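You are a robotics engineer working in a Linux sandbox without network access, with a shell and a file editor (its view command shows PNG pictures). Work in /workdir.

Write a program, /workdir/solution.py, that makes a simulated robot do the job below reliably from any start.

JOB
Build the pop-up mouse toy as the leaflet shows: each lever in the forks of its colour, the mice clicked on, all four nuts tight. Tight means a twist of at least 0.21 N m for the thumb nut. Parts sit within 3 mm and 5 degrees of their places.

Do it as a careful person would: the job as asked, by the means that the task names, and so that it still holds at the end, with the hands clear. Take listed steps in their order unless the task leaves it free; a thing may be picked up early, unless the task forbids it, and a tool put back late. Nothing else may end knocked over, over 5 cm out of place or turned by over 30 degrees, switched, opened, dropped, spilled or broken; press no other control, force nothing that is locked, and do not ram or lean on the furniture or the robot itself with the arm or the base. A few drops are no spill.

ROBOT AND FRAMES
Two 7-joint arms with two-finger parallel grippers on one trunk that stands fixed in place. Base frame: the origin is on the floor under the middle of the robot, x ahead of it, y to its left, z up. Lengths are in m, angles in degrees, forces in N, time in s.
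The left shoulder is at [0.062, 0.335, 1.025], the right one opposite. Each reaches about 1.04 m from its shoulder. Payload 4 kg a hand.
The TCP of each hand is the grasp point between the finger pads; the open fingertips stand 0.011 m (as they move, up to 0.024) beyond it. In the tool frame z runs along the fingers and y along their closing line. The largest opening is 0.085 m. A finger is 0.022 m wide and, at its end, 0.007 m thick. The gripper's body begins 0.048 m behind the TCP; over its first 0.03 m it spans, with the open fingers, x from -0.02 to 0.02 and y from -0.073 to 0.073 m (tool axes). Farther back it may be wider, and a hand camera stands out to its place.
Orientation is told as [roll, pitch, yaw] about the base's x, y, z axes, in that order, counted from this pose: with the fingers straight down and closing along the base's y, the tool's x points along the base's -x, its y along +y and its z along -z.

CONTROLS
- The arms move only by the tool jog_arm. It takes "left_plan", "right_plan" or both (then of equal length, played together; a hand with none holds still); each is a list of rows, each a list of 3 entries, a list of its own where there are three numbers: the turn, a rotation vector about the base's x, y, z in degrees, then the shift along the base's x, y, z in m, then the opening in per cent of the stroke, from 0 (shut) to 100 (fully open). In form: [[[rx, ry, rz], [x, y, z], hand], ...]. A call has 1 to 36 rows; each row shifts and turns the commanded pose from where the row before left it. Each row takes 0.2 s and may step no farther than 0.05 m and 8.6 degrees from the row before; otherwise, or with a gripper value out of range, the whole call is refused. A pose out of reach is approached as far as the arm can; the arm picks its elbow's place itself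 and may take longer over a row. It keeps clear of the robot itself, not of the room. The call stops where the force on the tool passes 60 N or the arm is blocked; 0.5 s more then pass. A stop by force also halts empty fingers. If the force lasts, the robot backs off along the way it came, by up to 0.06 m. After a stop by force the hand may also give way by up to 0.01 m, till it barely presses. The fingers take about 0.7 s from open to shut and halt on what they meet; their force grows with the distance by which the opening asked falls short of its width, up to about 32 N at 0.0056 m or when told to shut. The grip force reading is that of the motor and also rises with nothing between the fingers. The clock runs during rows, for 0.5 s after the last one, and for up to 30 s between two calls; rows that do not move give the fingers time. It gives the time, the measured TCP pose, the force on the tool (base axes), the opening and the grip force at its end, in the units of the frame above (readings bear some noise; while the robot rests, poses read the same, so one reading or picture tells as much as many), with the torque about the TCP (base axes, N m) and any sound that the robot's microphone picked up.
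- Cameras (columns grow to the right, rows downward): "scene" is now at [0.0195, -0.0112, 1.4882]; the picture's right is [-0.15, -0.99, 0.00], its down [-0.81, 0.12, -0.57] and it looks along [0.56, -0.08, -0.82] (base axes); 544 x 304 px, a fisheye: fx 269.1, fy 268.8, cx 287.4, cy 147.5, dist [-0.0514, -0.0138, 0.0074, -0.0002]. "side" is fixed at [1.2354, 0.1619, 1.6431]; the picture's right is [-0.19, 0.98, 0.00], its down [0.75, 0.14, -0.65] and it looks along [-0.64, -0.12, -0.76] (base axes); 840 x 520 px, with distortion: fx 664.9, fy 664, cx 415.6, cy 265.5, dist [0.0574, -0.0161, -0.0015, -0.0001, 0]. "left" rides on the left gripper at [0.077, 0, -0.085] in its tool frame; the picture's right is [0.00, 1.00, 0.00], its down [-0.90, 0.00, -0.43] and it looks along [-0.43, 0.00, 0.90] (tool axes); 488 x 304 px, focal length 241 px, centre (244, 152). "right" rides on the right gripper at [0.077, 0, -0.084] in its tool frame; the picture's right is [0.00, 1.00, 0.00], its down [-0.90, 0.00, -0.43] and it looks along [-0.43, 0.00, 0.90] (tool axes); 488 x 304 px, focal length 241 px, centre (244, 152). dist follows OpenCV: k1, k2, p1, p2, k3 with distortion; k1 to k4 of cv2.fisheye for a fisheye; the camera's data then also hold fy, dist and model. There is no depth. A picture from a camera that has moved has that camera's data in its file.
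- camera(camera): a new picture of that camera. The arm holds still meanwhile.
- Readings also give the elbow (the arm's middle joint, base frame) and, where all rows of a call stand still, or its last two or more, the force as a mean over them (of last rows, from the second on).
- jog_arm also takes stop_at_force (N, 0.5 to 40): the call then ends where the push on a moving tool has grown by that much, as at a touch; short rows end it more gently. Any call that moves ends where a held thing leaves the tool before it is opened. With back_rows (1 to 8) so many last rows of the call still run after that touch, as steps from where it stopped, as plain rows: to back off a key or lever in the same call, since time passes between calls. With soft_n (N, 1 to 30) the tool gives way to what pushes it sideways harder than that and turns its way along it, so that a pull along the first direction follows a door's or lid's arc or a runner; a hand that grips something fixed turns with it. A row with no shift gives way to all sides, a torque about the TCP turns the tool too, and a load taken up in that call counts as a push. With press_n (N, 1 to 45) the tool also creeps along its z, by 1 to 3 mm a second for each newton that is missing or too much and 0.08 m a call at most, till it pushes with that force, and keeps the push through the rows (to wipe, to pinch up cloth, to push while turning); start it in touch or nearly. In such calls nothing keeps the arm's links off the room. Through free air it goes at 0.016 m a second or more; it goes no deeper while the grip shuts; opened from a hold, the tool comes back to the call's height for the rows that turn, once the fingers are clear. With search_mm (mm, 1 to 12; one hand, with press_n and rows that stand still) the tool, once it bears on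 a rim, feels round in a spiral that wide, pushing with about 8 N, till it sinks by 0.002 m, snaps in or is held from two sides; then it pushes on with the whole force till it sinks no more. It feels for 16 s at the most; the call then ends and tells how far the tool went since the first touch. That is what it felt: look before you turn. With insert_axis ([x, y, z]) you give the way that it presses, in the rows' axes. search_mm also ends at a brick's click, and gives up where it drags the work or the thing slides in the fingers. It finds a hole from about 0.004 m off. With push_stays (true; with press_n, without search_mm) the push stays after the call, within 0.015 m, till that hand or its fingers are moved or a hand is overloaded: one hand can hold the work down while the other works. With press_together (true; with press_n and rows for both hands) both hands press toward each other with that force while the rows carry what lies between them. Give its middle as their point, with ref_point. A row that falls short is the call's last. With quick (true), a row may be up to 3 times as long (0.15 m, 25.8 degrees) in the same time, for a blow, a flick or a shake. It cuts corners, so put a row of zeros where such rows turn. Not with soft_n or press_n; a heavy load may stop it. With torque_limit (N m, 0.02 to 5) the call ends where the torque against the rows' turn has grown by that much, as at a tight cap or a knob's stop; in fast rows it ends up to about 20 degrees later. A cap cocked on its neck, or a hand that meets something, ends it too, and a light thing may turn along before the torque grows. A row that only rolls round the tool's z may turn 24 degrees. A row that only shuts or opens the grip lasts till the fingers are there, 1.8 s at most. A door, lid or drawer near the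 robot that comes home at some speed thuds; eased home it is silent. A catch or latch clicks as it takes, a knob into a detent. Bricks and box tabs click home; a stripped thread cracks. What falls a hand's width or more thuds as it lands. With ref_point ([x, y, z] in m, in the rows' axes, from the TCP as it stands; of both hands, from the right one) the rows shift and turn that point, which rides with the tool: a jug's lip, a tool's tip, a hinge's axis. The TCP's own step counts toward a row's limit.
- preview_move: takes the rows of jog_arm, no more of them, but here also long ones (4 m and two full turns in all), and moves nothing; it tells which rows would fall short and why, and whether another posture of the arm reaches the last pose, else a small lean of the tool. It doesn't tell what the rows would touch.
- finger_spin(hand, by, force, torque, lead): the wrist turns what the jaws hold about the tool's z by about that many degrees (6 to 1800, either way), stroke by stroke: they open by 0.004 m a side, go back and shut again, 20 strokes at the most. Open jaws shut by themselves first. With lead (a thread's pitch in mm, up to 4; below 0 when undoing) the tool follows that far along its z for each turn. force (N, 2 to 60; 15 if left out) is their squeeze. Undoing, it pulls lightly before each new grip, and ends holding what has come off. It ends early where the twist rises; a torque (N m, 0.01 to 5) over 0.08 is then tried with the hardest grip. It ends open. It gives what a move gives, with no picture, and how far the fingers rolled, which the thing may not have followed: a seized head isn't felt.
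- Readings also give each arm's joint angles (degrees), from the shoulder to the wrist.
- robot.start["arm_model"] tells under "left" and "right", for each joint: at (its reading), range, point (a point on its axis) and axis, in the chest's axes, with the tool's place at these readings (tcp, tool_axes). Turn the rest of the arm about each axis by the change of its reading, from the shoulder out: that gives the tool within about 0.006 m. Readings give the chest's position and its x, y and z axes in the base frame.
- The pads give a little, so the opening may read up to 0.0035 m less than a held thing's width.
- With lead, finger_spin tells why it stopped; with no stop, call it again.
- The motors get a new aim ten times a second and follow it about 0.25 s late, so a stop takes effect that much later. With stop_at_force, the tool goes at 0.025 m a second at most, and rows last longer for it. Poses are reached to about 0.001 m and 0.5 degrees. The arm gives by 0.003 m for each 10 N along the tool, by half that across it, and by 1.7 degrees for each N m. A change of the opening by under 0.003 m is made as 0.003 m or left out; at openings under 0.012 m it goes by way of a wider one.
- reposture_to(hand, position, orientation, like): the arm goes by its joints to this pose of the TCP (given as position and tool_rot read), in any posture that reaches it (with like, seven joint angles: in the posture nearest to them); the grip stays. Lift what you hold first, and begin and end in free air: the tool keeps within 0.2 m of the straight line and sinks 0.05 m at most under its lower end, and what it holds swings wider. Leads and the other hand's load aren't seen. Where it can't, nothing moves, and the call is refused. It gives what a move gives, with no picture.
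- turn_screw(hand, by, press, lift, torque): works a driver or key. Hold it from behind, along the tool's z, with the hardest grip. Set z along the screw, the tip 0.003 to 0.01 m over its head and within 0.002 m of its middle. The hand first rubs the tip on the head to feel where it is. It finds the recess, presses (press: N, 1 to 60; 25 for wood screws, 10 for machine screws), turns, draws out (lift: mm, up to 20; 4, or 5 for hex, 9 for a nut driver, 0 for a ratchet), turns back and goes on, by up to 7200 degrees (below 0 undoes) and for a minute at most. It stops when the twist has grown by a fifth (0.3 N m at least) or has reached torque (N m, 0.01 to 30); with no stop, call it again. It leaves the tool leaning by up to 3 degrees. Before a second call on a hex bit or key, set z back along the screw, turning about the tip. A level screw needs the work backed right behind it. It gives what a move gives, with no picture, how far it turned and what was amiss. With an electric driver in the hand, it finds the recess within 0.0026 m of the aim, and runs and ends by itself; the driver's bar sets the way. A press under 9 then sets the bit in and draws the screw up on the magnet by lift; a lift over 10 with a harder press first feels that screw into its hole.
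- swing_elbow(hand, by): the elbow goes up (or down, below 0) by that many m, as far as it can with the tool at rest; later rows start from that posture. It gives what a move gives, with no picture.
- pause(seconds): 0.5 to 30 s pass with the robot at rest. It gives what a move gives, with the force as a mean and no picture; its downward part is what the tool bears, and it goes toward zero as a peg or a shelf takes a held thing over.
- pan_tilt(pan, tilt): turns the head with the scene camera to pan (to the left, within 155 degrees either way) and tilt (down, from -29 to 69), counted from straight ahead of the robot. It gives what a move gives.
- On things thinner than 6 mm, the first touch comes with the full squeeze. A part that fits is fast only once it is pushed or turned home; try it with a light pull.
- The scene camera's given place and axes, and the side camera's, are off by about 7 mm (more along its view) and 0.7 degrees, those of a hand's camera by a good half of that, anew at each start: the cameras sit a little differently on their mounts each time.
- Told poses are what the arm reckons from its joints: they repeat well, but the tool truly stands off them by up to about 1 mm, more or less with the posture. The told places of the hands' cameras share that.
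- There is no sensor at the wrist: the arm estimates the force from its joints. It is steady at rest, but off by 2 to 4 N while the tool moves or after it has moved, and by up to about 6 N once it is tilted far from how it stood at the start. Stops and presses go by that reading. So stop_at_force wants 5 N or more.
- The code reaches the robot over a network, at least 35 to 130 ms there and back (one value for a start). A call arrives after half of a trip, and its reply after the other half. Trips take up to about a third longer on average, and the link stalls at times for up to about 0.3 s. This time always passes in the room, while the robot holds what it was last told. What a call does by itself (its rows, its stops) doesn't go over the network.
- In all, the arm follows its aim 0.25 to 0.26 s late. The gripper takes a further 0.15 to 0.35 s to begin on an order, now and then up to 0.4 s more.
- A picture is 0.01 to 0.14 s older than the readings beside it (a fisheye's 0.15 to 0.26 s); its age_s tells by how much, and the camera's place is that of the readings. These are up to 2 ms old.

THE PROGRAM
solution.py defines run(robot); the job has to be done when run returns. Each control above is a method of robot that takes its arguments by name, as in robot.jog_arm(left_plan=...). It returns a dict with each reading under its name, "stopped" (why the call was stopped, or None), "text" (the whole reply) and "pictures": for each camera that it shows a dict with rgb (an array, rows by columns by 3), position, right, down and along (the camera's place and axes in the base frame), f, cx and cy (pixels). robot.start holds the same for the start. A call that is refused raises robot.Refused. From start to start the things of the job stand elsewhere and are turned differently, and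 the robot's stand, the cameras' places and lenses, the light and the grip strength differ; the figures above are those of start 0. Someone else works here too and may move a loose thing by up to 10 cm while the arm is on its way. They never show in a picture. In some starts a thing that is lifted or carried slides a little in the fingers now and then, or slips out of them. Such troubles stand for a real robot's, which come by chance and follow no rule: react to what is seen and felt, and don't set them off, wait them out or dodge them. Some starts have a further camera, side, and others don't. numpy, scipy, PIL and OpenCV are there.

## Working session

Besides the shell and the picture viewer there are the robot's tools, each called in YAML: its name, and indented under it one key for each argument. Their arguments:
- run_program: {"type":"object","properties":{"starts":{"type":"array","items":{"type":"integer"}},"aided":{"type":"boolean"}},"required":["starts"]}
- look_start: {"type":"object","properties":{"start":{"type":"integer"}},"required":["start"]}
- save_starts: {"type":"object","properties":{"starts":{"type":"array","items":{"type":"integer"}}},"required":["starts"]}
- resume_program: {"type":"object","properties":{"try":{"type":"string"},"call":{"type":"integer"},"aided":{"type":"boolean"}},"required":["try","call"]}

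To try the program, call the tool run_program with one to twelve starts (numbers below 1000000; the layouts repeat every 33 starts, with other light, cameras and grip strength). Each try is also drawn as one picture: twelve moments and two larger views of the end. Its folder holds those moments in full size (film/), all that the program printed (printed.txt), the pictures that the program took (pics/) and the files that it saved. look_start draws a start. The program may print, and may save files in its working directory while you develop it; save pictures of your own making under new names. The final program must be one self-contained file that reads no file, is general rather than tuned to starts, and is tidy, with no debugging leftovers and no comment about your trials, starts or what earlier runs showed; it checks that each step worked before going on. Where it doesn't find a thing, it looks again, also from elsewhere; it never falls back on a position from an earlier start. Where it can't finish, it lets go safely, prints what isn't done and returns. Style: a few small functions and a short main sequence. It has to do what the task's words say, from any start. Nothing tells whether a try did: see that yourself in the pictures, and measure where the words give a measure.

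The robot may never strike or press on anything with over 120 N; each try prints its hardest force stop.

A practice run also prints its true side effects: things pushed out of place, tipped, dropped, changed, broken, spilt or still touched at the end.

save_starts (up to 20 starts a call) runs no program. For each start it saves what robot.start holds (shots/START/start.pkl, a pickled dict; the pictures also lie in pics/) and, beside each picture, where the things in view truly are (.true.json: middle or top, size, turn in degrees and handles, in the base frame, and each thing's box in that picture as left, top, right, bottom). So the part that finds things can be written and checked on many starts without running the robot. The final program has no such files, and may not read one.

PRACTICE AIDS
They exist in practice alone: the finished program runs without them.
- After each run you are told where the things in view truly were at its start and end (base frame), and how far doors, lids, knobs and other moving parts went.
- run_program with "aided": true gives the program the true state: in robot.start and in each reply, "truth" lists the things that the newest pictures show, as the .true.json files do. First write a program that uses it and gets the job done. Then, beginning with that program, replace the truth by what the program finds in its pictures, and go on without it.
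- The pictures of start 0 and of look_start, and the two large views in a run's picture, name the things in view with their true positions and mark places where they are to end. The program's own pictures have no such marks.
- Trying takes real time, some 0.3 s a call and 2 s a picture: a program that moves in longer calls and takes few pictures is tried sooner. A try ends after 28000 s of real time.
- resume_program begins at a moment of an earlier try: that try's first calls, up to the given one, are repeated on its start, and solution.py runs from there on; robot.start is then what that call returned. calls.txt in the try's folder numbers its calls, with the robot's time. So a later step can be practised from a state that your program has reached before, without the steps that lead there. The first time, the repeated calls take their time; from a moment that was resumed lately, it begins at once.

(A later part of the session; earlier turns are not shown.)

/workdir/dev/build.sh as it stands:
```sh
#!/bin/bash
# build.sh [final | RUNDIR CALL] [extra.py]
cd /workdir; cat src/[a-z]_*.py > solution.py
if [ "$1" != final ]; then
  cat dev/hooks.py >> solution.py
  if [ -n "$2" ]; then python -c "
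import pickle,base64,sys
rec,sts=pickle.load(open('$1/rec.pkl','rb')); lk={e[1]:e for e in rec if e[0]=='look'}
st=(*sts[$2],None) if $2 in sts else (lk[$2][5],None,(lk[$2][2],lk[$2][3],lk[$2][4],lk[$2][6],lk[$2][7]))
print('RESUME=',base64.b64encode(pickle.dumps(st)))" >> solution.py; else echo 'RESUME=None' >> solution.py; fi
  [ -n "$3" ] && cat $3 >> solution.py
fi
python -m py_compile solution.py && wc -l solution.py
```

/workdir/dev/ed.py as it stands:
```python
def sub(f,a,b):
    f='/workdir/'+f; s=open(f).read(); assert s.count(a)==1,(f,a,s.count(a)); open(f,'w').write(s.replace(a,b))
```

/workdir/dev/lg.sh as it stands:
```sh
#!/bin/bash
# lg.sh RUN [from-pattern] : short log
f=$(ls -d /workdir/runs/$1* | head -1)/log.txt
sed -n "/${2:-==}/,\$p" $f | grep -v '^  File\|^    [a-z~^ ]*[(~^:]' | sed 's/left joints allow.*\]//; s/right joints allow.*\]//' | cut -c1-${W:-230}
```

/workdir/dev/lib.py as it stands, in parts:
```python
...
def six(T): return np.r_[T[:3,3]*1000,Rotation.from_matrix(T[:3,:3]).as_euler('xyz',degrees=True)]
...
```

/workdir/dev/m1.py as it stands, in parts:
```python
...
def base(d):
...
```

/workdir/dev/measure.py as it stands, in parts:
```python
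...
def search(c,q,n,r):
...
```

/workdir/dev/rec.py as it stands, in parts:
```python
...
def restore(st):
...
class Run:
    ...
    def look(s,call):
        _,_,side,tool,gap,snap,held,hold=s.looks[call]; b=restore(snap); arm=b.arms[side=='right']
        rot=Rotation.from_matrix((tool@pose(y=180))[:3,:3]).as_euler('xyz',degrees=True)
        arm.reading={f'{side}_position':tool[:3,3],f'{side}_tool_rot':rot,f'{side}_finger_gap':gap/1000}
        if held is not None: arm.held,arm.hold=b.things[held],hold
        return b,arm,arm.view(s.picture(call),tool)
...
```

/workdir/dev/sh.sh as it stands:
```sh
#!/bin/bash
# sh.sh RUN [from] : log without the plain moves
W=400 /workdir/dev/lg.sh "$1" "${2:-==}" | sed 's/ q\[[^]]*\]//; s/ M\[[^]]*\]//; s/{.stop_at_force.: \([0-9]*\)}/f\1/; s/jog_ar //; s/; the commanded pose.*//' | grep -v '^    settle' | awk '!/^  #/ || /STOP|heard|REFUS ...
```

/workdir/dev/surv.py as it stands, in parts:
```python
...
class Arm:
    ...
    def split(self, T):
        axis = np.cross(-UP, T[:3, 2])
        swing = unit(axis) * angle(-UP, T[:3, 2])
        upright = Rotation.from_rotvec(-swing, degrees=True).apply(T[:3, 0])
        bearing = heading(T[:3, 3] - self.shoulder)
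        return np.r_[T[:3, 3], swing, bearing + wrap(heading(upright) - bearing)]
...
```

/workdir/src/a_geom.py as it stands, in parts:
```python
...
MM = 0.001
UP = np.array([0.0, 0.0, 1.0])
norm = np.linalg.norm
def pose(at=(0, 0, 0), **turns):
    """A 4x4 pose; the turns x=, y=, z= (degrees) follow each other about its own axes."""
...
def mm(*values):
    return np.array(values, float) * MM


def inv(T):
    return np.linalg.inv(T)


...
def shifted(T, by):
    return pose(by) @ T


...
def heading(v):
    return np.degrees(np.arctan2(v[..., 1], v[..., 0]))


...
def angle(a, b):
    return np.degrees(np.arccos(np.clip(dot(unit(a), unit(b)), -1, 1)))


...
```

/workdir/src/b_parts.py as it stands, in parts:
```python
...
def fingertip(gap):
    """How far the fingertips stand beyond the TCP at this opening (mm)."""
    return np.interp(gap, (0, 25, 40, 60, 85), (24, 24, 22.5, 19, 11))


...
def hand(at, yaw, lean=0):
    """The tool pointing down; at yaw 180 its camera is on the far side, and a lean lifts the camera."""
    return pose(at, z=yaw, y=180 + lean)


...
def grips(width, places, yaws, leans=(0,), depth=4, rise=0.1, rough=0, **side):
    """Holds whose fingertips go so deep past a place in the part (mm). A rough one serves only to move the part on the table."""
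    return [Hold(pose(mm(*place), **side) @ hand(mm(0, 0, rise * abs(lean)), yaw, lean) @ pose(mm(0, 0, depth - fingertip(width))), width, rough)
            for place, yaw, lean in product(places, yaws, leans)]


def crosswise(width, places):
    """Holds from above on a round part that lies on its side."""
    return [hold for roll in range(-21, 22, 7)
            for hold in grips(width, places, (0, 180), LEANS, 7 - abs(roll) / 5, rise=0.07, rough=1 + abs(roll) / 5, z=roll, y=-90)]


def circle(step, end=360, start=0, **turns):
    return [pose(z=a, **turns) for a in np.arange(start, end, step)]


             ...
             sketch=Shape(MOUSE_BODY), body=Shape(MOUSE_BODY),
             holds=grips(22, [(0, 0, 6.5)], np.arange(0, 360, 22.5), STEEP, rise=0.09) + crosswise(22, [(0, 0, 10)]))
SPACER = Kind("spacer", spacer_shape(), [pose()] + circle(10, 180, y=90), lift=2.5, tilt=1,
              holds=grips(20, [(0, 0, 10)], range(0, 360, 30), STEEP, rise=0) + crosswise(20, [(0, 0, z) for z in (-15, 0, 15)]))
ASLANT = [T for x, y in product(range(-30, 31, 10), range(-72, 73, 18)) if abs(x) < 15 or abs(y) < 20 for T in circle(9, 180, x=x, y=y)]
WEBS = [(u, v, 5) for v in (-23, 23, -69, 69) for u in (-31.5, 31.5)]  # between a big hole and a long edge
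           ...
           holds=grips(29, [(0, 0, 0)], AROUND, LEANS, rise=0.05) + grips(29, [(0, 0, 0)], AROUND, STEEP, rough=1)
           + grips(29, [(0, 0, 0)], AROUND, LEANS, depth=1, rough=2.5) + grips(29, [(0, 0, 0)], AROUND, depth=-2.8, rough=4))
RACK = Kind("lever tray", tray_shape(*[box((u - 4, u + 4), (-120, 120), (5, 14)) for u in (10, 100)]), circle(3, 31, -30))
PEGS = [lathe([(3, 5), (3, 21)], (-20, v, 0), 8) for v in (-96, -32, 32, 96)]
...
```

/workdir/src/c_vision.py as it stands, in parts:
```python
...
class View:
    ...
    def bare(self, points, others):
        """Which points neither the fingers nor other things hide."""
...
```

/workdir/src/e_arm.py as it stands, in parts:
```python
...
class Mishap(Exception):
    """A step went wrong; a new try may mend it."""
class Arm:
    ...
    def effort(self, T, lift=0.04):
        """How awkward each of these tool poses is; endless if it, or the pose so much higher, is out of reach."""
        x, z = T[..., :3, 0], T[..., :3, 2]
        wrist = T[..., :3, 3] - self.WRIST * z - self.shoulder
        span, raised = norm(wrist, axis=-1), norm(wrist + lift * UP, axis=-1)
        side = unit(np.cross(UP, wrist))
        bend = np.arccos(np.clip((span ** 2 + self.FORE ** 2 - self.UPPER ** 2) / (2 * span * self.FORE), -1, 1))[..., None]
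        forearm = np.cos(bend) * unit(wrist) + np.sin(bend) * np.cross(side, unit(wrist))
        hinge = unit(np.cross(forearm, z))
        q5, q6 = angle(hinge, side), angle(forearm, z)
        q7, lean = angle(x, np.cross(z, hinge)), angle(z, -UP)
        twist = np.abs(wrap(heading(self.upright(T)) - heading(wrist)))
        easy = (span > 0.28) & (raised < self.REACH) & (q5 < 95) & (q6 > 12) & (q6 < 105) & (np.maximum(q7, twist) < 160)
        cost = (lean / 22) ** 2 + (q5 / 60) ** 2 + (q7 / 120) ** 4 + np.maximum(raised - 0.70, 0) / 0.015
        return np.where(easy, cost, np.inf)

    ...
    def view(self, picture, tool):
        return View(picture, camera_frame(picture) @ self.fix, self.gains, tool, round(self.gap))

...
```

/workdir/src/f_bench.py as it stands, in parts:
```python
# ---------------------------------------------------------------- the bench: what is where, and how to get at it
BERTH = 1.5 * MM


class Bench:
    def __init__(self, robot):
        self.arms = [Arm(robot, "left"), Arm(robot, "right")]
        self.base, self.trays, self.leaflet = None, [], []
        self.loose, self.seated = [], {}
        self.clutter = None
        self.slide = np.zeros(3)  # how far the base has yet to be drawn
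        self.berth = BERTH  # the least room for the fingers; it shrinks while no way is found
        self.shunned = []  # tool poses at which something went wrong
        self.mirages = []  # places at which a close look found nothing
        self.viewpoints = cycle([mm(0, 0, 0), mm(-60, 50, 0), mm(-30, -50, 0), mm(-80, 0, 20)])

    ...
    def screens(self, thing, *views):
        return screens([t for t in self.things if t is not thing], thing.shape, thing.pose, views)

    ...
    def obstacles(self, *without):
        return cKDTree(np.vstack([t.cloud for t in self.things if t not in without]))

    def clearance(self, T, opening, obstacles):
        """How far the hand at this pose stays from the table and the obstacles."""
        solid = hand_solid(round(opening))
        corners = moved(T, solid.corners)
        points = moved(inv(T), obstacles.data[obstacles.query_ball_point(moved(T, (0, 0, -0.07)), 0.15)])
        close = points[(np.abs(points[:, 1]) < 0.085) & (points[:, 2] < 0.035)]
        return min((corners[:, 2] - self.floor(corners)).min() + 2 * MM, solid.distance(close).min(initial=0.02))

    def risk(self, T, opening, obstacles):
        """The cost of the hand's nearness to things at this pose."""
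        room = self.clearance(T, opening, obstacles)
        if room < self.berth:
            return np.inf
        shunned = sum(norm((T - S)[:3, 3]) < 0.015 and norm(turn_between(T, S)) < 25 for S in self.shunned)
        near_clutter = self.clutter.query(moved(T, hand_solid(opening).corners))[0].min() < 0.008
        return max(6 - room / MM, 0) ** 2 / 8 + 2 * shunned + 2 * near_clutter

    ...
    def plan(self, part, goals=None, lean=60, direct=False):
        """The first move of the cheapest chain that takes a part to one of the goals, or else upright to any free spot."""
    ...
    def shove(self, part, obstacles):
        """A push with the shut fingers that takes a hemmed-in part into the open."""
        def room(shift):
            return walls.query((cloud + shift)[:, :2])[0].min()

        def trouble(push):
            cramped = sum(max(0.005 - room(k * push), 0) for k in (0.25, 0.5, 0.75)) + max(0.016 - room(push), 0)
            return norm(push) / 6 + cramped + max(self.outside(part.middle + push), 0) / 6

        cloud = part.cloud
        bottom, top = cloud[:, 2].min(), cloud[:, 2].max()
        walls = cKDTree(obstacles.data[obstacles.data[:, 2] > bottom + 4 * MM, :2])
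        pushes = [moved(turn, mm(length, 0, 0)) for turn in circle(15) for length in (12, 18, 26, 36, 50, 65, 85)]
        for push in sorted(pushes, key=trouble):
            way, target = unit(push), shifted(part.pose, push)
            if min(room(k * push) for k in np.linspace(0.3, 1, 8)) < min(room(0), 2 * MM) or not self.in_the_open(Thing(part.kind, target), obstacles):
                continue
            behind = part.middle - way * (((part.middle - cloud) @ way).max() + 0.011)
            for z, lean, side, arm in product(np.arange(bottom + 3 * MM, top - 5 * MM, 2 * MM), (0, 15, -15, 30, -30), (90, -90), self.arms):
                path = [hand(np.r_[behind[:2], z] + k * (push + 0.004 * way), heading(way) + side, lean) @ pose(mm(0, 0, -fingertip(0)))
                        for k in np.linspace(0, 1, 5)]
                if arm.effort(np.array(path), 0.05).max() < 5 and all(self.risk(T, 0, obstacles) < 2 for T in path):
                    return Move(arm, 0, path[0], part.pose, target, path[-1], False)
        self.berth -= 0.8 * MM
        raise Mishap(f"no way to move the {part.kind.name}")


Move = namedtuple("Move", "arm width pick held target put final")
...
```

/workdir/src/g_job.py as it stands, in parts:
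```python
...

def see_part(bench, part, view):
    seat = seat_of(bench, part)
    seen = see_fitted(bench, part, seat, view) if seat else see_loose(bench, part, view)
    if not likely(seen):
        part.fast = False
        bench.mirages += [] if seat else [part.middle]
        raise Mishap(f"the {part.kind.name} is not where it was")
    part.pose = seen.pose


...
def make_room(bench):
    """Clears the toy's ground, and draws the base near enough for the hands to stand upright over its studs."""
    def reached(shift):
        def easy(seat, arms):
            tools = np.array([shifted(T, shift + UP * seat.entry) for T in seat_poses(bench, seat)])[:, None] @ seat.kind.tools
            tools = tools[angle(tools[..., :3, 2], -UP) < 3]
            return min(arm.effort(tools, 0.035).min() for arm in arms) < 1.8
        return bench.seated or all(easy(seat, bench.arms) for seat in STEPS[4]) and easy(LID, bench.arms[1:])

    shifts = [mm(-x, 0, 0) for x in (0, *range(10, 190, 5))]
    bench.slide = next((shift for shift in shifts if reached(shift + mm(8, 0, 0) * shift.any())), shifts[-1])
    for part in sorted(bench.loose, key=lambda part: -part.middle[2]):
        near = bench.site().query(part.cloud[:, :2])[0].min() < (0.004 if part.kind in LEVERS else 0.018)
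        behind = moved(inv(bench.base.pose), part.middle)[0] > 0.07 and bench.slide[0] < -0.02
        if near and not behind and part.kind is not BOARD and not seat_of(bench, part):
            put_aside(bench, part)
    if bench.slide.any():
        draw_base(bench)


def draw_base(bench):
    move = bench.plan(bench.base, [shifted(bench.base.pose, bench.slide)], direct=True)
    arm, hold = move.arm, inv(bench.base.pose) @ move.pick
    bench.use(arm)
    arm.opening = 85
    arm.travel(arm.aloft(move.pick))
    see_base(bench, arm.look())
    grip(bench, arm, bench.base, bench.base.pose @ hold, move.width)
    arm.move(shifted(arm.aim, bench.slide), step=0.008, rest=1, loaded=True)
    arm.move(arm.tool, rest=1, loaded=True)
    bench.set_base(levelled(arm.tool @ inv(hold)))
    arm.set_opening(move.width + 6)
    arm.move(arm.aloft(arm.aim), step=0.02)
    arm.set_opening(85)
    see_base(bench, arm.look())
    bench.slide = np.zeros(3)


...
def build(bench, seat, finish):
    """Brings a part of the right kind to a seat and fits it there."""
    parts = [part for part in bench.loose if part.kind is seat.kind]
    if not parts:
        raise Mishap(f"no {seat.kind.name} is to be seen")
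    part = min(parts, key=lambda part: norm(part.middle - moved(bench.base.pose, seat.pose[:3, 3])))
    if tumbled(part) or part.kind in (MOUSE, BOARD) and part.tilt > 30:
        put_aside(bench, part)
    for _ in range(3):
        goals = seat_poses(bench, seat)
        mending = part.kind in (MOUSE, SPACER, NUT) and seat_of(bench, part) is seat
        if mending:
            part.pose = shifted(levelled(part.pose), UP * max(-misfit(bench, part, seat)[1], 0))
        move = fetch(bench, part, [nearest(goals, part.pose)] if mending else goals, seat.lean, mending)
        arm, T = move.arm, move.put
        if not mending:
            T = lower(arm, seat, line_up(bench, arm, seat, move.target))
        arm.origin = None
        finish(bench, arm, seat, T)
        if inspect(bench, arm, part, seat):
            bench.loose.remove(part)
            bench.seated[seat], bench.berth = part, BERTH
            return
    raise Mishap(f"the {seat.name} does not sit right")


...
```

```bash
cd /workdir/dev; export OMP_NUM_THREADS=1 OPENBLAS_NUM_THREADS=1; A=1 W=200 ./sh.sh 023_start148 "== make_room (state at call 331" | grep "#35[5-9]\|#36[0-6]"; python -c "
from rec import *
r=Run('023_start148'); print([c for c in r.looks if 331<c<366])
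import re
side=None
for l in open(r.dir+'/log.txt'):
    if l.startswith('  #') and 'jog' in l: side=l.split()[3]; rot=re.search(r' r\[[^]]*\]',l)[0]
    if l.startswith('see_part') and side=='r': print(rot,l.split()[1],l[l.index('err'):].strip() if 'err' in l else '')
" | head -40; Z=1.4 python rec.py /tmp/o.png 023_start148 349 361
```

```text
  #355 t727 l 1  p[606.8 218.4 781.9] r[0.0 0.0 -45.0] F[-0.8 -0.9 -0.2] g0.0  
  #356 t729 l 4  p[607.5 218.4 817.4] r[0.1 -0.1 -45.0] F[-1.4 -0.7 -0.8] g0.0  
  #357 t732 l 8  p[618.5 178.7 832.7] r[-0.1 0.1 -74.9] F[-1.4 0.3 -0.4] g84.9  
  #359 t736 l 14  p[400.2 560.0 999.8] r[0.2 0.1 -154.9] F[-0.8 -0.1 -1.7] g84.9  
  #360 t742 r 27  p[558.9 205.4 830.7] r[12.1 -39.7 -35.9] F[1.9 -1.3 1.1] g85.3  
  #362 t744 r 4  p[554.2 210.1 830.9] r[12.9 -38.7 -36.3] F[-0.2 -1.0 -0.3] g20.5  
  #363 t745 r 2  p[552.2 206.7 805.6] r[13.0 -38.7 -36.9] F[-0.1 -2.1 2.0] g20.5  
  #364 t747 r 8 f7 p[554.0 210.3 780.6] r[12.9 -38.7 -36.8] F[-0.5 -0.2 2.0] g20.5  
  #365 t749 r 3  p[554.0 210.3 781.5] r[13.0 -38.7 -36.4] F[-0.6 -1.5 1.6] g6.8  
  #366 t750 r 3  p[554.0 210.3 781.5] r[13.0 -38.7 -36.4] F[-0.8 -1.5 1.5] g12.7  
[333, 341, 343, 348, 358, 361]
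 r[0.2 -36.1 73.3] mouse err[-0.5 -5.5 0.2] yaw-134.6 tilt 102.7/103
 r[0.0 -32.0 -55.7] mouse err[-2.7 1.8 -0.0] yaw113.0 tilt 90.2/90
 r[0.3 -1.0 166.0] nut err[-35.9 174.2 -4.4] yaw64.7 tilt 0.1/0
 r[0.1 -0.6 178.5] red err[-0.4 0.0 -2.6] yaw-0.7 tilt 0.4/0
 r[-0.3 0.1 178.7] red err[0.8 -0.4 -2.6] yaw-0.5 tilt 0.3/0
 r[12.3 -38.9 -39.0] blue err[-4.8 4.6 1.1] yaw-23.1 tilt 79.3/79
 r[12.1 -39.7 -35.9] blue err[-5.2 4.4 0.9] yaw-22.6 tilt 79.5/79
 r[7.2 49.6 159.1] blue err[0.6 -1.1 0.5] yaw-23.3 tilt 79.9/79
 r[4.1 -2.9 -96.2] blue err[-1.4 -0.9 -3.8] yaw-97.7 tilt 90.1/91
 r[-0.1 -0.2 -173.6] blue err[-0.1 -0.4 1.1] yaw-0.6 tilt 17.6/17
 r[0.5 1.1 -0.6] blue err[0.1 -0.8 -2.7] yaw-0.8 tilt 0.3/0
 r[1.3 4.4 178.5] white err[4.0 -0.0 2.9] yaw1.2 tilt 13.3/15
 r[-0.2 -10.1 120.1] white err[-0.9 3.8 -4.3] yaw-0.1 tilt 1.3/0
 r[-0.1 -8.5 121.0] white err[-0.8 3.1 -3.4] yaw-0.2 tilt 1.4/0
 r[-0.3 -4.1 177.9] white err[-0.7 0.1 -2.7] yaw-0.5 tilt 0.3/0
 r[0.1 50.8 -176.1] mouse err[0.2 -2.0 -0.6] yaw166.1 tilt 125.4/127
 r[-0.2 52.1 -70.6] mouse err[1.0 -2.0 1.3] yaw75.7 tilt 84.2/85
 r[-0.1 19.5 -90.7] mouse err[-0.1 -0.8 0.6] yaw-1.1 tilt 0.1/0
 r[0.0 10.1 -172.3] mouse err[1.1 -1.1 0.6] yaw-0.8 tilt 0.0/0
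 r[-0.5 10.0 -113.9] mouse err[0.0 -0.7 -2.9] yaw-0.7 tilt 1.4/1
 r[0.1 1.1 -120.2] mouse err[-0.4 0.3 0.6] yaw-0.2 tilt 0.1/0
 r[-0.6 -0.2 157.8] mouse err[-0.4 0.5 -3.7] yaw-0.6 tilt 2.8/2
 r[0.3 0.1 135.0] mouse err[0.4 -1.3 0.6] yaw-0.3 tilt 0.0/0
 r[0.0 0.2 99.2] mouse err[0.1 -1.9 0.6] yaw0.0 tilt 0.0/0
 r[-0.5 0.6 -68.9] mouse err[0.0 -1.3 -3.5] yaw0.6 tilt 2.2/1
 r[-0.5 10.3 -125.1] spacer err[-0.3 0.2 0.1] yaw-11.5 tilt 0.2/0
 r[-0.2 9.3 -151.2] spacer err[0.6 -0.4 -2.1] yaw3.3 tilt 1.0/0
 r[-0.2 -0.4 -153.9] spacer err[0.7 0.9 0.0] yaw-1.7 tilt 0.2/0
 r[-0.3 0.2 -135.5] spacer err[-0.8 -0.2 -2.7] yaw-7.9 tilt 1.0/0
 r[0.9 -0.3 -145.1] spacer err[0.3 0.8 0.1] yaw-85.3 tilt 0.1/0
 r[-0.5 0.3 -105.4] spacer err[-0.7 0.4 -2.4] yaw-85.6 tilt 1.0/0
 r[-1.2 9.4 -130.4] spacer err[0.2 0.7 0.1] yaw-85.7 tilt 0.1/0
 r[0.1 9.9 179.8] spacer err[-0.1 0.2 -2.5] yaw-82.0 tilt 0.6/0
 r[0.1 0.2 -90.3] board err[-1.0 -0.7 -2.8] yaw179.6 tilt 0.7/0
 r[-0.3 0.0 -89.9] board err[0.2 -0.6 -2.0] yaw179.8 tilt 1.1/0
 r[-1.2 -3.3 -83.9] nut err[46.5 95.0 0.6] yaw-7.5 tilt 0.1/0
 r[0.6 2.4 147.6] nut err[0.8 -0.7 0.6] yaw45.4 tilt 0.0/0
 r[0.0 -0.1 14.6] nut err[3.8 -0.8 -9.4] yaw-135.1 tilt 1.1/0
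 r[0.2 4.8 93.5] nut err[-39.6 68.0 -3.3] yaw-49.9 tilt 7.1/22Traceback (most recent call last):
  File "/workdir/dev/rec.py", line 70, in <module>
    if __name__=='__main__': main()
                             ~~~~^^
  File "/workdir/dev/rec.py", line 36, in main
    b,arm,v=r.look(c); z=float(os.environ.get('Z',1.3))
            ~~~~~~^^^
  File "/workdir/dev/rec.py", line 26, in look
    _,_,side,tool,gap,snap,held,hold=s.looks[call]; b=restore(snap); arm=b.arms[side=='right']
                                     ~~~~~~~^^^^^^
KeyError: 349
```

View /tmp/o.png

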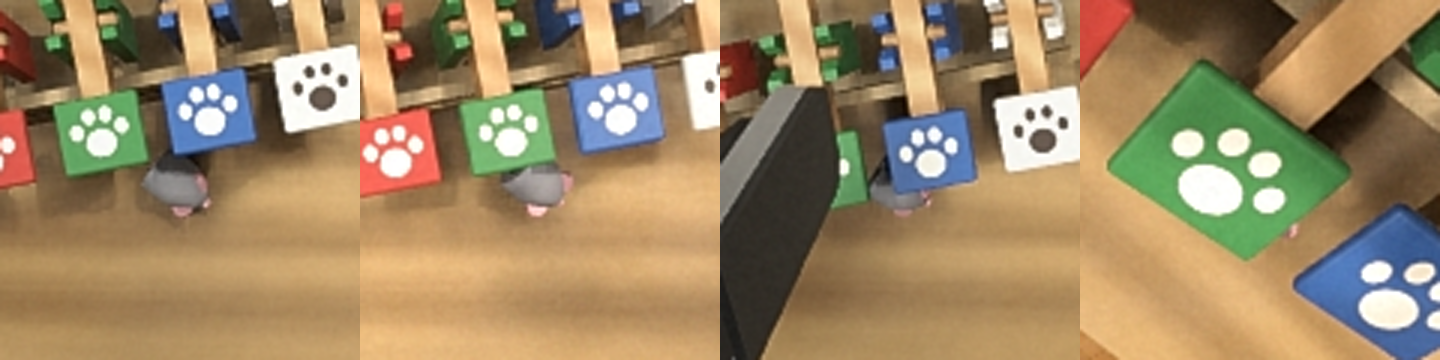

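```bash
cd /workdir/dev; python - <<'E'
from ed import sub
sub('src/b_parts.py','''def circle(step''','''def endwise(width, place, yaws=(90, 270), pitch=90):
    """Holds from above that only take a lying part out of a narrow place."""
    return grips(width, [place], yaws, range(-48, 49, 16), depth=5, rough=4, y=-pitch)


def circle(step''')
sub('src/b_parts.py','''STEEP, rise=0.09) + crosswise(22, [(0, 0, 10)]))''','''STEEP, rise=0.09) + crosswise(22, [(0, 0, 10)])
             + [hold for pitch in (78, 102) for hold in endwise(25, (3, 0, 17), range(15, 360, 30), pitch)])''')
sub('src/b_parts.py','''STEEP, rise=0) + crosswise(20, [(0, 0, z) for z in (-15, 0, 15)]))''','''STEEP, rise=0)
              + crosswise(20, [(0, 0, z) for z in (-15, 0, 15)]) + endwise(56, (0, 0, 0), pitch=85))''')
sub('src/b_parts.py','''depth=-2.8, rough=4))''','''depth=-2.8, rough=4)
           + endwise(15, (0, 0, 0), pitch=85) + endwise(29, (0, 0, 0), (0, 180)))''')
sub('src/e_arm.py','''        cost = (lean / 22) ** 2 + (q5 / 60) ** 2 + (q7 / 120) ** 4 + np.maximum(raised - 0.70, 0) / 0.015
''','''        strain = np.maximum(raised - 0.70, 0) / 0.015 + np.maximum(-self.sign * T[..., 1, 3] - 0.25, 0) / 0.02
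        cost = (lean / 22) ** 2 + (q5 / 60) ** 2 + (q7 / 120) ** 4 + strain
''')
sub('src/f_bench.py','''BERTH = 1.5 * MM


''','')
sub('src/f_bench.py','''        self.berth = BERTH  # the least room for the fingers; it shrinks while no way is found
''','''        self.stuck = 0  # how often the next part was not to be had; each time the fingers make do with less room
''')
sub('src/f_bench.py','if room < self.berth:','if room < (1.5 - 0.8 * min(self.stuck, 5)) * MM:')
sub('src/f_bench.py','self.berth -= 0.8 * MM','self.stuck += 1')
sub('src/f_bench.py','(0, 15, -15, 30, -30), (90, -90), self.arms):','(0, 15, -15, 30, -30, 45, -45), (90, -90), self.arms):')
sub('src/f_bench.py','arm.effort(np.array(path), 0.05).max() < 5 and all(self.risk(T, 0, obstacles) < 2 for T in path)','arm.effort(np.array(path), 0.05).max() < 7 and all(self.risk(T, 0, obstacles) < 2 + self.stuck for T in path)')
sub('src/g_job.py','bench.seated[seat], bench.berth = part, BERTH','bench.seated[seat], bench.stuck = part, 0')
sub('src/g_job.py','''    if not parts:
''','''    if not parts:
        bench.stuck += 1
''')
sub('src/g_job.py','return bench.seated or all(easy','return all(easy')
sub('src/g_job.py','''    shifts = [mm(-x''','''    if bench.stuck % 4 == 3:
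        bench.stuck, bench.slide = bench.stuck + 1, mm(40, 0, 0)
        draw_base(bench)
        raise Mishap("the toy has been pushed back to show what lies under its paddles")
    shifts = [mm(-x''')
sub('src/g_job.py','[shifted(bench.base.pose, bench.slide)], direct=True)','[bench.base.pose], direct=True)')
sub('src/g_job.py','''            see_part(bench, part, view)
            see_around''','''            if view.bare(part.cloud, bench.screens(part, view)).mean() > 0.4:
                see_part(bench, part, view)
            see_around''')
E
cat > p1.py <<'E'
# p1.py RUN CALL kindname: plan for the part nearest to the base, at growing stuck
from rec import *
r=Run(sys.argv[1]); b=restore(r.states[int(sys.argv[2])][0]); p=min((t for t in b.loose if t.kind.name==sys.argv[3]),key=lambda t:norm(t.middle-b.base.middle))
for k in range(5):
    t0=time.time()
    try: m=b.plan(p); print(b.stuck,m.arm.side,m.width,six(m.pick),angle(m.pick[:3,2],-UP),six(m.put),m.final,b.clearance(m.pick,m.width and m.width+6,b.obstacles(p)),time.time()-t0); break
    except Mishap as e: print(e,time.time()-t0)
m=b.plan(b.base,[b.base.pose],direct=True); print('base',m.arm.side,six(inv(b.base.pose)@m.pick),b.clearance(m.pick,34,b.obstacles(b.base)))
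E
export OMP_NUM_THREADS=1 OPENBLAS_NUM_THREADS=1; python p1.py 023_start146 258 mouse; python p1.py 023_start148 820 mouse; python p1.py 023_start147 750 spacer; python p1.py 023_start145 565 mouse;  python p1.py 023_start147 1090 nut
```

```text
0 left 0 [505.02 -40.   776.53 180.   -30.    15.  ] 30.000000000198483 [497.26 -11.02 776.53 180.   -30.    15.  ] False 0.0027496604285290986 35.267754793167114
base left [-43.   23.   54.7 180.    0.   -0. ] 0.003857199896353067
no way to move the mouse 19.013667106628418
no way to move the mouse 18.472368478775024
2 right 22 [ 655.48   14.95  792.   -179.61   29.09  -90.43] 29.094516532940577 [ 557.31 -433.91  781.52  180.     30.    -82.5 ] True 0.0001384018369509736 0.7381069660186768
base right [-43.   23.   54.7 180.    0.   -0. ] 0.0033811692582611658
0 right 56 [ 703.61  -31.23  770.78 -179.97    0.    -77.9 ] 0.02773018555899621 [ 572.   -176.01  782.12 -179.97    0.     12.1 ] False 0.0044005889462940245 1.8726975917816162
base left [-43.   23.   54.7 180.    0.   -0. ] 0.003970658370209795
0 left 25 [ 562.37   70.11  779.69 -161.86  -10.52  -81.96] 20.878739810111362 [ 483.65 -226.92  784.79 -161.86  -10.52 -111.96] False 0.0015684298807817614 1.2002906799316406
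base right [-43.  -23.   54.7 180.    0.   -0. ] 0.003620303170481405
0 right 29 [ 573.61 -129.11  782.36 -178.87    0.33  -16.69] 1.173818548693837 [ 592.   -116.    782.22  180.      0.     30.  ] True 0.005696397046630962 0.3195946216583252
base right [-49.74  23.    53.51 180.   -20.    -0.  ] 0.0036997313840964226
```

```bash
cd /workdir/dev; python - <<'E'
from ed import sub
sub('src/f_bench.py','''                path = [hand(np.r_[behind[:2], z] + k * (push + 0.004 * way), heading(way) + side, lean) @ pose(mm(0, 0, -fingertip(0)))
                        for k in np.linspace(0, 1, 5)]
                if arm.effort(np.array(path), 0.05).max() < 7 and all(self.risk(T, 0, obstacles) < 2 + self.stuck for T in path):
                    return Move(arm, 0, path[0], part.pose, target, path[-1], False)
''','''                start = hand(np.r_[behind[:2], z], heading(way) + side, lean) @ pose(mm(0, 0, -fingertip(0)))
                path = np.linspace(start, shifted(start, push + 0.004 * way), 5)
                if all(self.risk(T, 0, obstacles) < 2 + self.stuck for T in path):
                    arm = min(self.arms, key=lambda arm: arm.effort(path, 0.05).max())
                    if arm.effort(path, 0.05).max() < 7:
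                        return Move(arm, 0, start, part.pose, target, path[-1], False)
''')
sub('src/f_bench.py','for z, lean, side, arm in product(np.arange(bottom + 3 * MM, top - 5 * MM, 2 * MM), (0, 15, -15, 30, -30, 45, -45), (90, -90), self.arms):','for z, lean, side in product(np.arange(bottom + 3 * MM, top - 5 * MM, 2 * MM)[:12], (0, 15, -15, 30, -30, 45, -45), (90, -90)):')
E
cat > v1.py <<'E'
from rec import *
import re
for run in sys.argv[1:]:
    r=Run(run); o=[]; L=open(r.dir+'/log.txt').read().split('\n'); call=0; mode=''
    for l in L:
        if l.startswith('- '): mode=l
        if l.startswith('  #'): call=int(l.split()[0][1:])
        m=re.match(r'see_part (.*?) \[([^]]*)\]',l)
        if m and mode=='- approach' and call+1 in r.looks:
            b,arm,v=r.look(call+1); p=np.array(m[2].split()[:3],float)/1000; t=min((t for t in b.loose if t.kind.name==m[1]),key=lambda t:norm(t.pose[:3,3]-p))
            o.append((round(float(v.bare(t.cloud,b.screens(t,v)).mean()),2),m[1],call+1))
    print(run,sorted(o)[:5])
E
export OMP_NUM_THREADS=1 OPENBLAS_NUM_THREADS=1; python p1.py 023_start146 258 mouse; python v1.py 021_start14{1,2,3,4} 021_start15{4,5} 023_start14{5,6,7,8}
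```

```text
0 left 0 [505.02 -40.   776.53 180.   -30.    15.  ] 30.000000000198483 [497.26 -11.02 776.53 180.   -30.    15.  ] False 0.0027496604285290986 24.38709020614624
base left [-43.   23.   54.7 180.    0.   -0. ] 0.003857199896353067
021_start141 [(0.55, 'nut', 70), (0.55, 'nut', 80), (0.6, 'nut', 680), (0.64, 'nut', 640), (0.69, 'mouse', 236)]
021_start142 [(0.58, 'blue lever', 110), (0.62, 'nut', 405), (0.63, 'nut', 441), (0.73, 'board', 389), (0.73, 'mouse', 184)]
021_start143 [(0.66, 'blue lever', 96), (0.69, 'mouse', 154), (0.69, 'mouse', 215), (0.8, 'spacer', 399), (0.83, 'mouse', 297)]
021_start144 [(0.62, 'nut', 59), (0.62, 'nut', 510), (0.72, 'board', 444), (0.75, 'green lever', 99), (0.78, 'spacer', 375)]
021_start154 [(0.62, 'green lever', 99), (0.69, 'mouse', 250), (0.69, 'mouse', 306), (0.73, 'board', 399), (0.77, 'nut', 550)]
021_start155 [(0.65, 'nut', 58), (0.69, 'mouse', 211), (0.69, 'mouse', 214), (0.71, 'board', 406), (0.81, 'spacer', 372)]
023_start145 [(0.59, 'nut', 102), (0.6, 'nut', 156), (0.62, 'nut', 48), (0.64, 'nut', 158), (0.88, 'mouse', 329)]
023_start146 [(0.85, 'white lever', 151), (0.89, 'green lever', 117), (0.91, 'mouse', 195), (0.97, 'red lever', 100), (1.0, 'blue lever', 134)]
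023_start147 [(0.6, 'nut', 46), (0.69, 'mouse', 443), (0.7, 'board', 939), (0.7, 'board', 993), (0.79, 'spacer', 628)]
023_start148 [(0.59, 'nut', 112), (0.66, 'nut', 1361), (0.69, 'mouse', 966), (0.7, 'board', 1248), (0.75, 'spacer', 1231)]
```

```bash
cd /workdir/dev; python - <<'E'
from ed import sub
sub('src/g_job.py','.mean() > 0.4:','.mean() > 0.3:')
E
cat > exp.py <<'E'
class _Done(BaseException): pass
_build, _resume = build, resume
def build(bench, seat, finish):
    _build(bench, seat, finish); raise _Done
def resume(bench):
    bench.stuck = 3; _resume(bench)
E
./build.sh runs/023_start146 258 dev/exp.py
```

```text
1772 solution.py
```

resume_program:
  try: "023_start146"
  call: 258
  aided: true

```text
start 146: the program ran to its end; ended at 637 s after 107 calls; force stops 0; side effects: none; picture: runs/024_start146/film.png
truly, at the start (base frame, m): toy base middle [0.62, 0.004, 0.795], turned -79.0 degrees; red paddle lever middle [0.654, 0.283, 0.78], turned -90.0 degrees; green paddle lever middle [0.501, 0.269, 0.776], turned 57.0 degrees; blue paddle lever middle [0.654, 0.219, 0.78], turned -90.0 degrees; white paddle lever middle [0.654, 0.347, 0.78], turned -90.0 degrees; wooden spacer middle [0.55, -0.396, 0.783], turned -134.0 degrees; wooden spacer middle [0.59, -0.263, 0.783], turned -90.0 degrees; wooden spacer middle [0.59, -0.327, 0.783], turned -90.0 degrees; wooden spacer middle [0.44, -0.314, 0.778], turned -118.0 degrees; cheese board middle [0.685, -0.295, 0.775], turned -90.0 degrees; mouse head middle [0.571, 0.491, 0.76], turned 137.0 degrees; mouse head middle [0.52, 0.347, 0.768], turned -90.0 degrees; mouse head middle [0.485, 0.504, 0.76], turned 69.0 degrees; mouse head middle [0.633, 0.513, 0.76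], turned 124.0 degrees; thumb nut middle [0.498, -0.234, 0.762], turned -23.0 degrees; thumb nut middle [0.475, -0.149, 0.76], turned 143.0 degrees
truly, at the end (base frame, m): toy base middle [0.641, 0.004, 0.795], turned -79.0 degrees; red paddle lever middle [0.595, 0.065, 0.795], turned -79.0 degrees; green paddle lever middle [0.603, 0.021, 0.795], turned -79.0 degrees; blue paddle lever middle [0.611, -0.024, 0.795], turned -80.0 degrees; white paddle lever middle [0.621, -0.069, 0.795], turned -80.0 degrees; wooden spacer middle [0.55, -0.396, 0.783], turned -134.0 degrees; wooden spacer middle [0.59, -0.263, 0.783], turned -90.0 degrees; wooden spacer middle [0.59, -0.327, 0.783], turned -90.0 degrees; wooden spacer middle [0.44, -0.314, 0.778], turned -118.0 degrees; cheese board middle [0.685, -0.295, 0.775], turned -90.0 degrees; mouse head middle [0.658, 0.031, 0.815], turned -80.0 degrees; mouse head middle [0.65, 0.076, 0.815], turned -80.0 degrees; mouse head middle [0.485, 0.504, 0.76], turned 69.0 degrees; mouse head middle [0.633, 0.513, 0.76], turned 124.0 degrees; thumb nut middle [0.498, -0.234, 0.762], turned -23.0 degrees; thumb nut middle [0.475, -0.149, 0.76], turned 143.0 degrees
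Looking over the table again: the toy has been pushed back to show what lies under its paddles.
ench, seat, finish)
    ~~~~~^^^^^^^^^^^^^^^^^^^^^
  File "solution.py", line 1770, in build
    _build(bench, seat, finish); raise _Done
                                 ^^^^^^^^^^^
<run_path>._Done
```

```bash
cd /workdir/dev; A=1 W=200 ./sh.sh 024_start146 | grep -v " [lr] [0-9]*  p.* 2[45]\.[0-9] " | head -24;  W=200 ./sh.sh 024_start146 | grep "^plan\|^!!\|^misfit\|^see_base"
```

```text
== make_room (state at call 259, t0)
- draw_base
plan 0.0s base left w28 pick [572.9 19.6 803.2 -179.8 0.4 11.1] lean 0 put [572.9 19.6 803.2 -179.8 0.4 11.1] lean 0 final True
  #260 t462 l 18  p[572.5 19.3 870.6] r[-0.3 -0.2 -168.7] F[-0.4 2.6 1.8] g85.2  
see_base [619.5 5.0 749.3 0.4 0.2 10.8] d[0.3 -0.5 1.3][0.2 -0.2 -0.3] err[-0.3 0.7 -0.7] yaw-0.2 tilt 0.4/0
- grip
  #262 t464 l 4  p[573.4 19.4 871.1] r[-0.3 -0.2 -169.2] F[-0.2 2.3 1.1] g34.4  
  #263 t465 l 3  p[573.2 19.0 829.5] r[-0.3 -0.2 -169.2] F[-2.1 3.3 1.2] g34.4  
  #264 t467 l 8 f7 p[573.1 19.1 804.4] r[-0.3 -0.2 -169.2] F[-0.8 1.3 2.1] g34.4  
  #265 t469 l 3  p[573.1 18.6 804.5] r[-0.2 -0.2 -169.1] F[-0.5 0.0 2.0] g28.0  
  #266 t471 l 7  p[612.3 18.9 804.5] r[-0.4 -0.5 -169.3] F[-5.3 2.3 0.7] g28.0  
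  #267 t472 l 2  p[612.4 18.9 804.5] r[-0.4 -0.5 -169.3] F[-1.7 1.7 0.1] g28.0  
  #268 t474 l 3  p[612.4 18.9 804.5] r[-0.4 -0.5 -169.3] F[-1.1 1.7 0.1] g33.6  
  #269 t475 l 5  p[612.4 19.4 884.1] r[-0.3 -0.4 -169.3] F[-0.1 1.3 -1.2] g33.6  
  #270 t477 l 3  p[612.4 19.3 883.7] r[-0.4 -0.5 -169.3] F[0.1 1.5 -0.7] g85.2  
see_base [658.6 5.2 749.6 0.5 0.2 10.4] d[0.2 0.6 0.3][0.4 0.2 -0.3] err[-0.2 -0.2 -0.4] yaw-0.6 tilt 0.5/0
!! make_room: Mishap the toy has been pushed back to show what lies under its paddles
- clear_hands
  #272 t479 l 3  p[612.4 19.3 883.7] r[-0.4 -0.5 -169.3] F[0.1 1.5 -0.8] g85.2  
  #273 t480 l 1  p[612.4 19.3 883.7] r[-0.4 -0.5 -169.3] F[0.2 1.6 -0.7] g85.2  
  #274 t484 repost l   p[400.1 559.6 1000.2] r[0.1 0.1 -155.1] F[1.1 2.3 0.0] g85.2  
  #275 t485 r 3  p[399.9 -559.6 1000.8] r[0.1 0.1 154.9] F[0.5 0.4 -0.1] g85.2  
  #276 t486 r 1  p[399.9 -559.6 1000.8] r[0.1 0.1 154.9] F[0.5 0.4 -0.1] g85.2  
  #277 t491 repost r   p[399.6 -560.1 1000.0] r[0.2 0.2 155.0] F[0.5 0.1 0.8] g85.2  
plan 0.0s base left w28 pick [572.9 19.6 803.2 -179.8 0.4 11.1] lean 0 put [572.9 19.6 803.2 -179.8 0.4 11.1] lean 0 final True
see_base [619.5 5.0 749.3 0.4 0.2 10.8] d[0.3 -0.5 1.3][0.2 -0.2 -0.3] err[-0.3 0.7 -0.7] yaw-0.2 tilt 0.4/0
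see_base [658.6 5.2 749.6 0.5 0.2 10.4] d[0.2 0.6 0.3][0.4 0.2 -0.3] err[-0.2 -0.2 -0.4] yaw-0.6 tilt 0.5/0
!! make_room: Mishap the toy has been pushed back to show what lies under its paddles
plan 0.6s mouse left w22 pick [509.1 -16.6 777.9 180.0 -27.6 52.4] lean 28 put [516.0 403.3 778.9 180.0 50.0 90.0] lean 50 final True
plan 0.5s mouse left w22 pick [508.5 -18.5 778.0 180.0 -36.1 52.4] lean 36 put [527.1 225.6 780.4 180.0 40.0 -30.0] lean 40 final True
plan 0.0s base right w28 pick [611.7 19.8 803.2 -180.0 0.4 10.7] lean 0 put [611.7 19.8 803.2 -180.0 0.4 10.7] lean 0 final True
see_base [658.4 4.4 749.8 -0.0 0.4 10.7] d[0.6 -0.7 1.6][-0.1 0.0 0.0] err[-0.3 -0.5 -0.2] yaw-0.3 tilt 0.4/0
see_base [639.7 3.9 749.3 -0.0 0.4 11.0] d[-0.1 0.0 -0.5][-0.1 0.4 -0.0] err[-1.0 -0.1 -0.7] yaw-0.0 tilt 0.4/0
plan 0.2s mouse left w22 pick [516.0 232.0 781.5 180.0 0.0 37.5] lean 0 put [657.0 30.3 827.0 -180.0 0.2 -101.6] lean 0 final True
plan 0.2s mouse left w22 pick [521.4 228.8 781.5 -179.9 0.0 16.2] lean 0 put [657.0 30.3 827.0 -179.9 -0.2 33.4] lean 0 final True
see_base [640.1 4.5 749.9 0.3 0.1 10.5] d[0.4 0.6 0.6][0.4 -0.2 -0.5] err[-0.8 0.3 -0.1] yaw-0.5 tilt 0.4/0
see_base [640.0 4.4 749.6 0.2 0.2 10.6] d[-0.1 -0.1 -0.3][-0.1 0.0 0.1] err[-0.9 0.2 -0.4] yaw-0.4 tilt 0.3/0
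see_base [639.9 4.4 749.8 0.2 0.2 10.6] d[-0.0 0.0 0.2][-0.0 -0.0 -0.0] err[-0.9 0.3 -0.2] yaw-0.4 tilt 0.3/0
misfit mouse on the green lever [-0.9 0.3 -0.0 0.5 1.2 -1.0] across 0.7 up -0.0 turn 1.6 fast True err[-1.1 -0.1 -0.6] yaw-0.4 tilt 1.6/2
```

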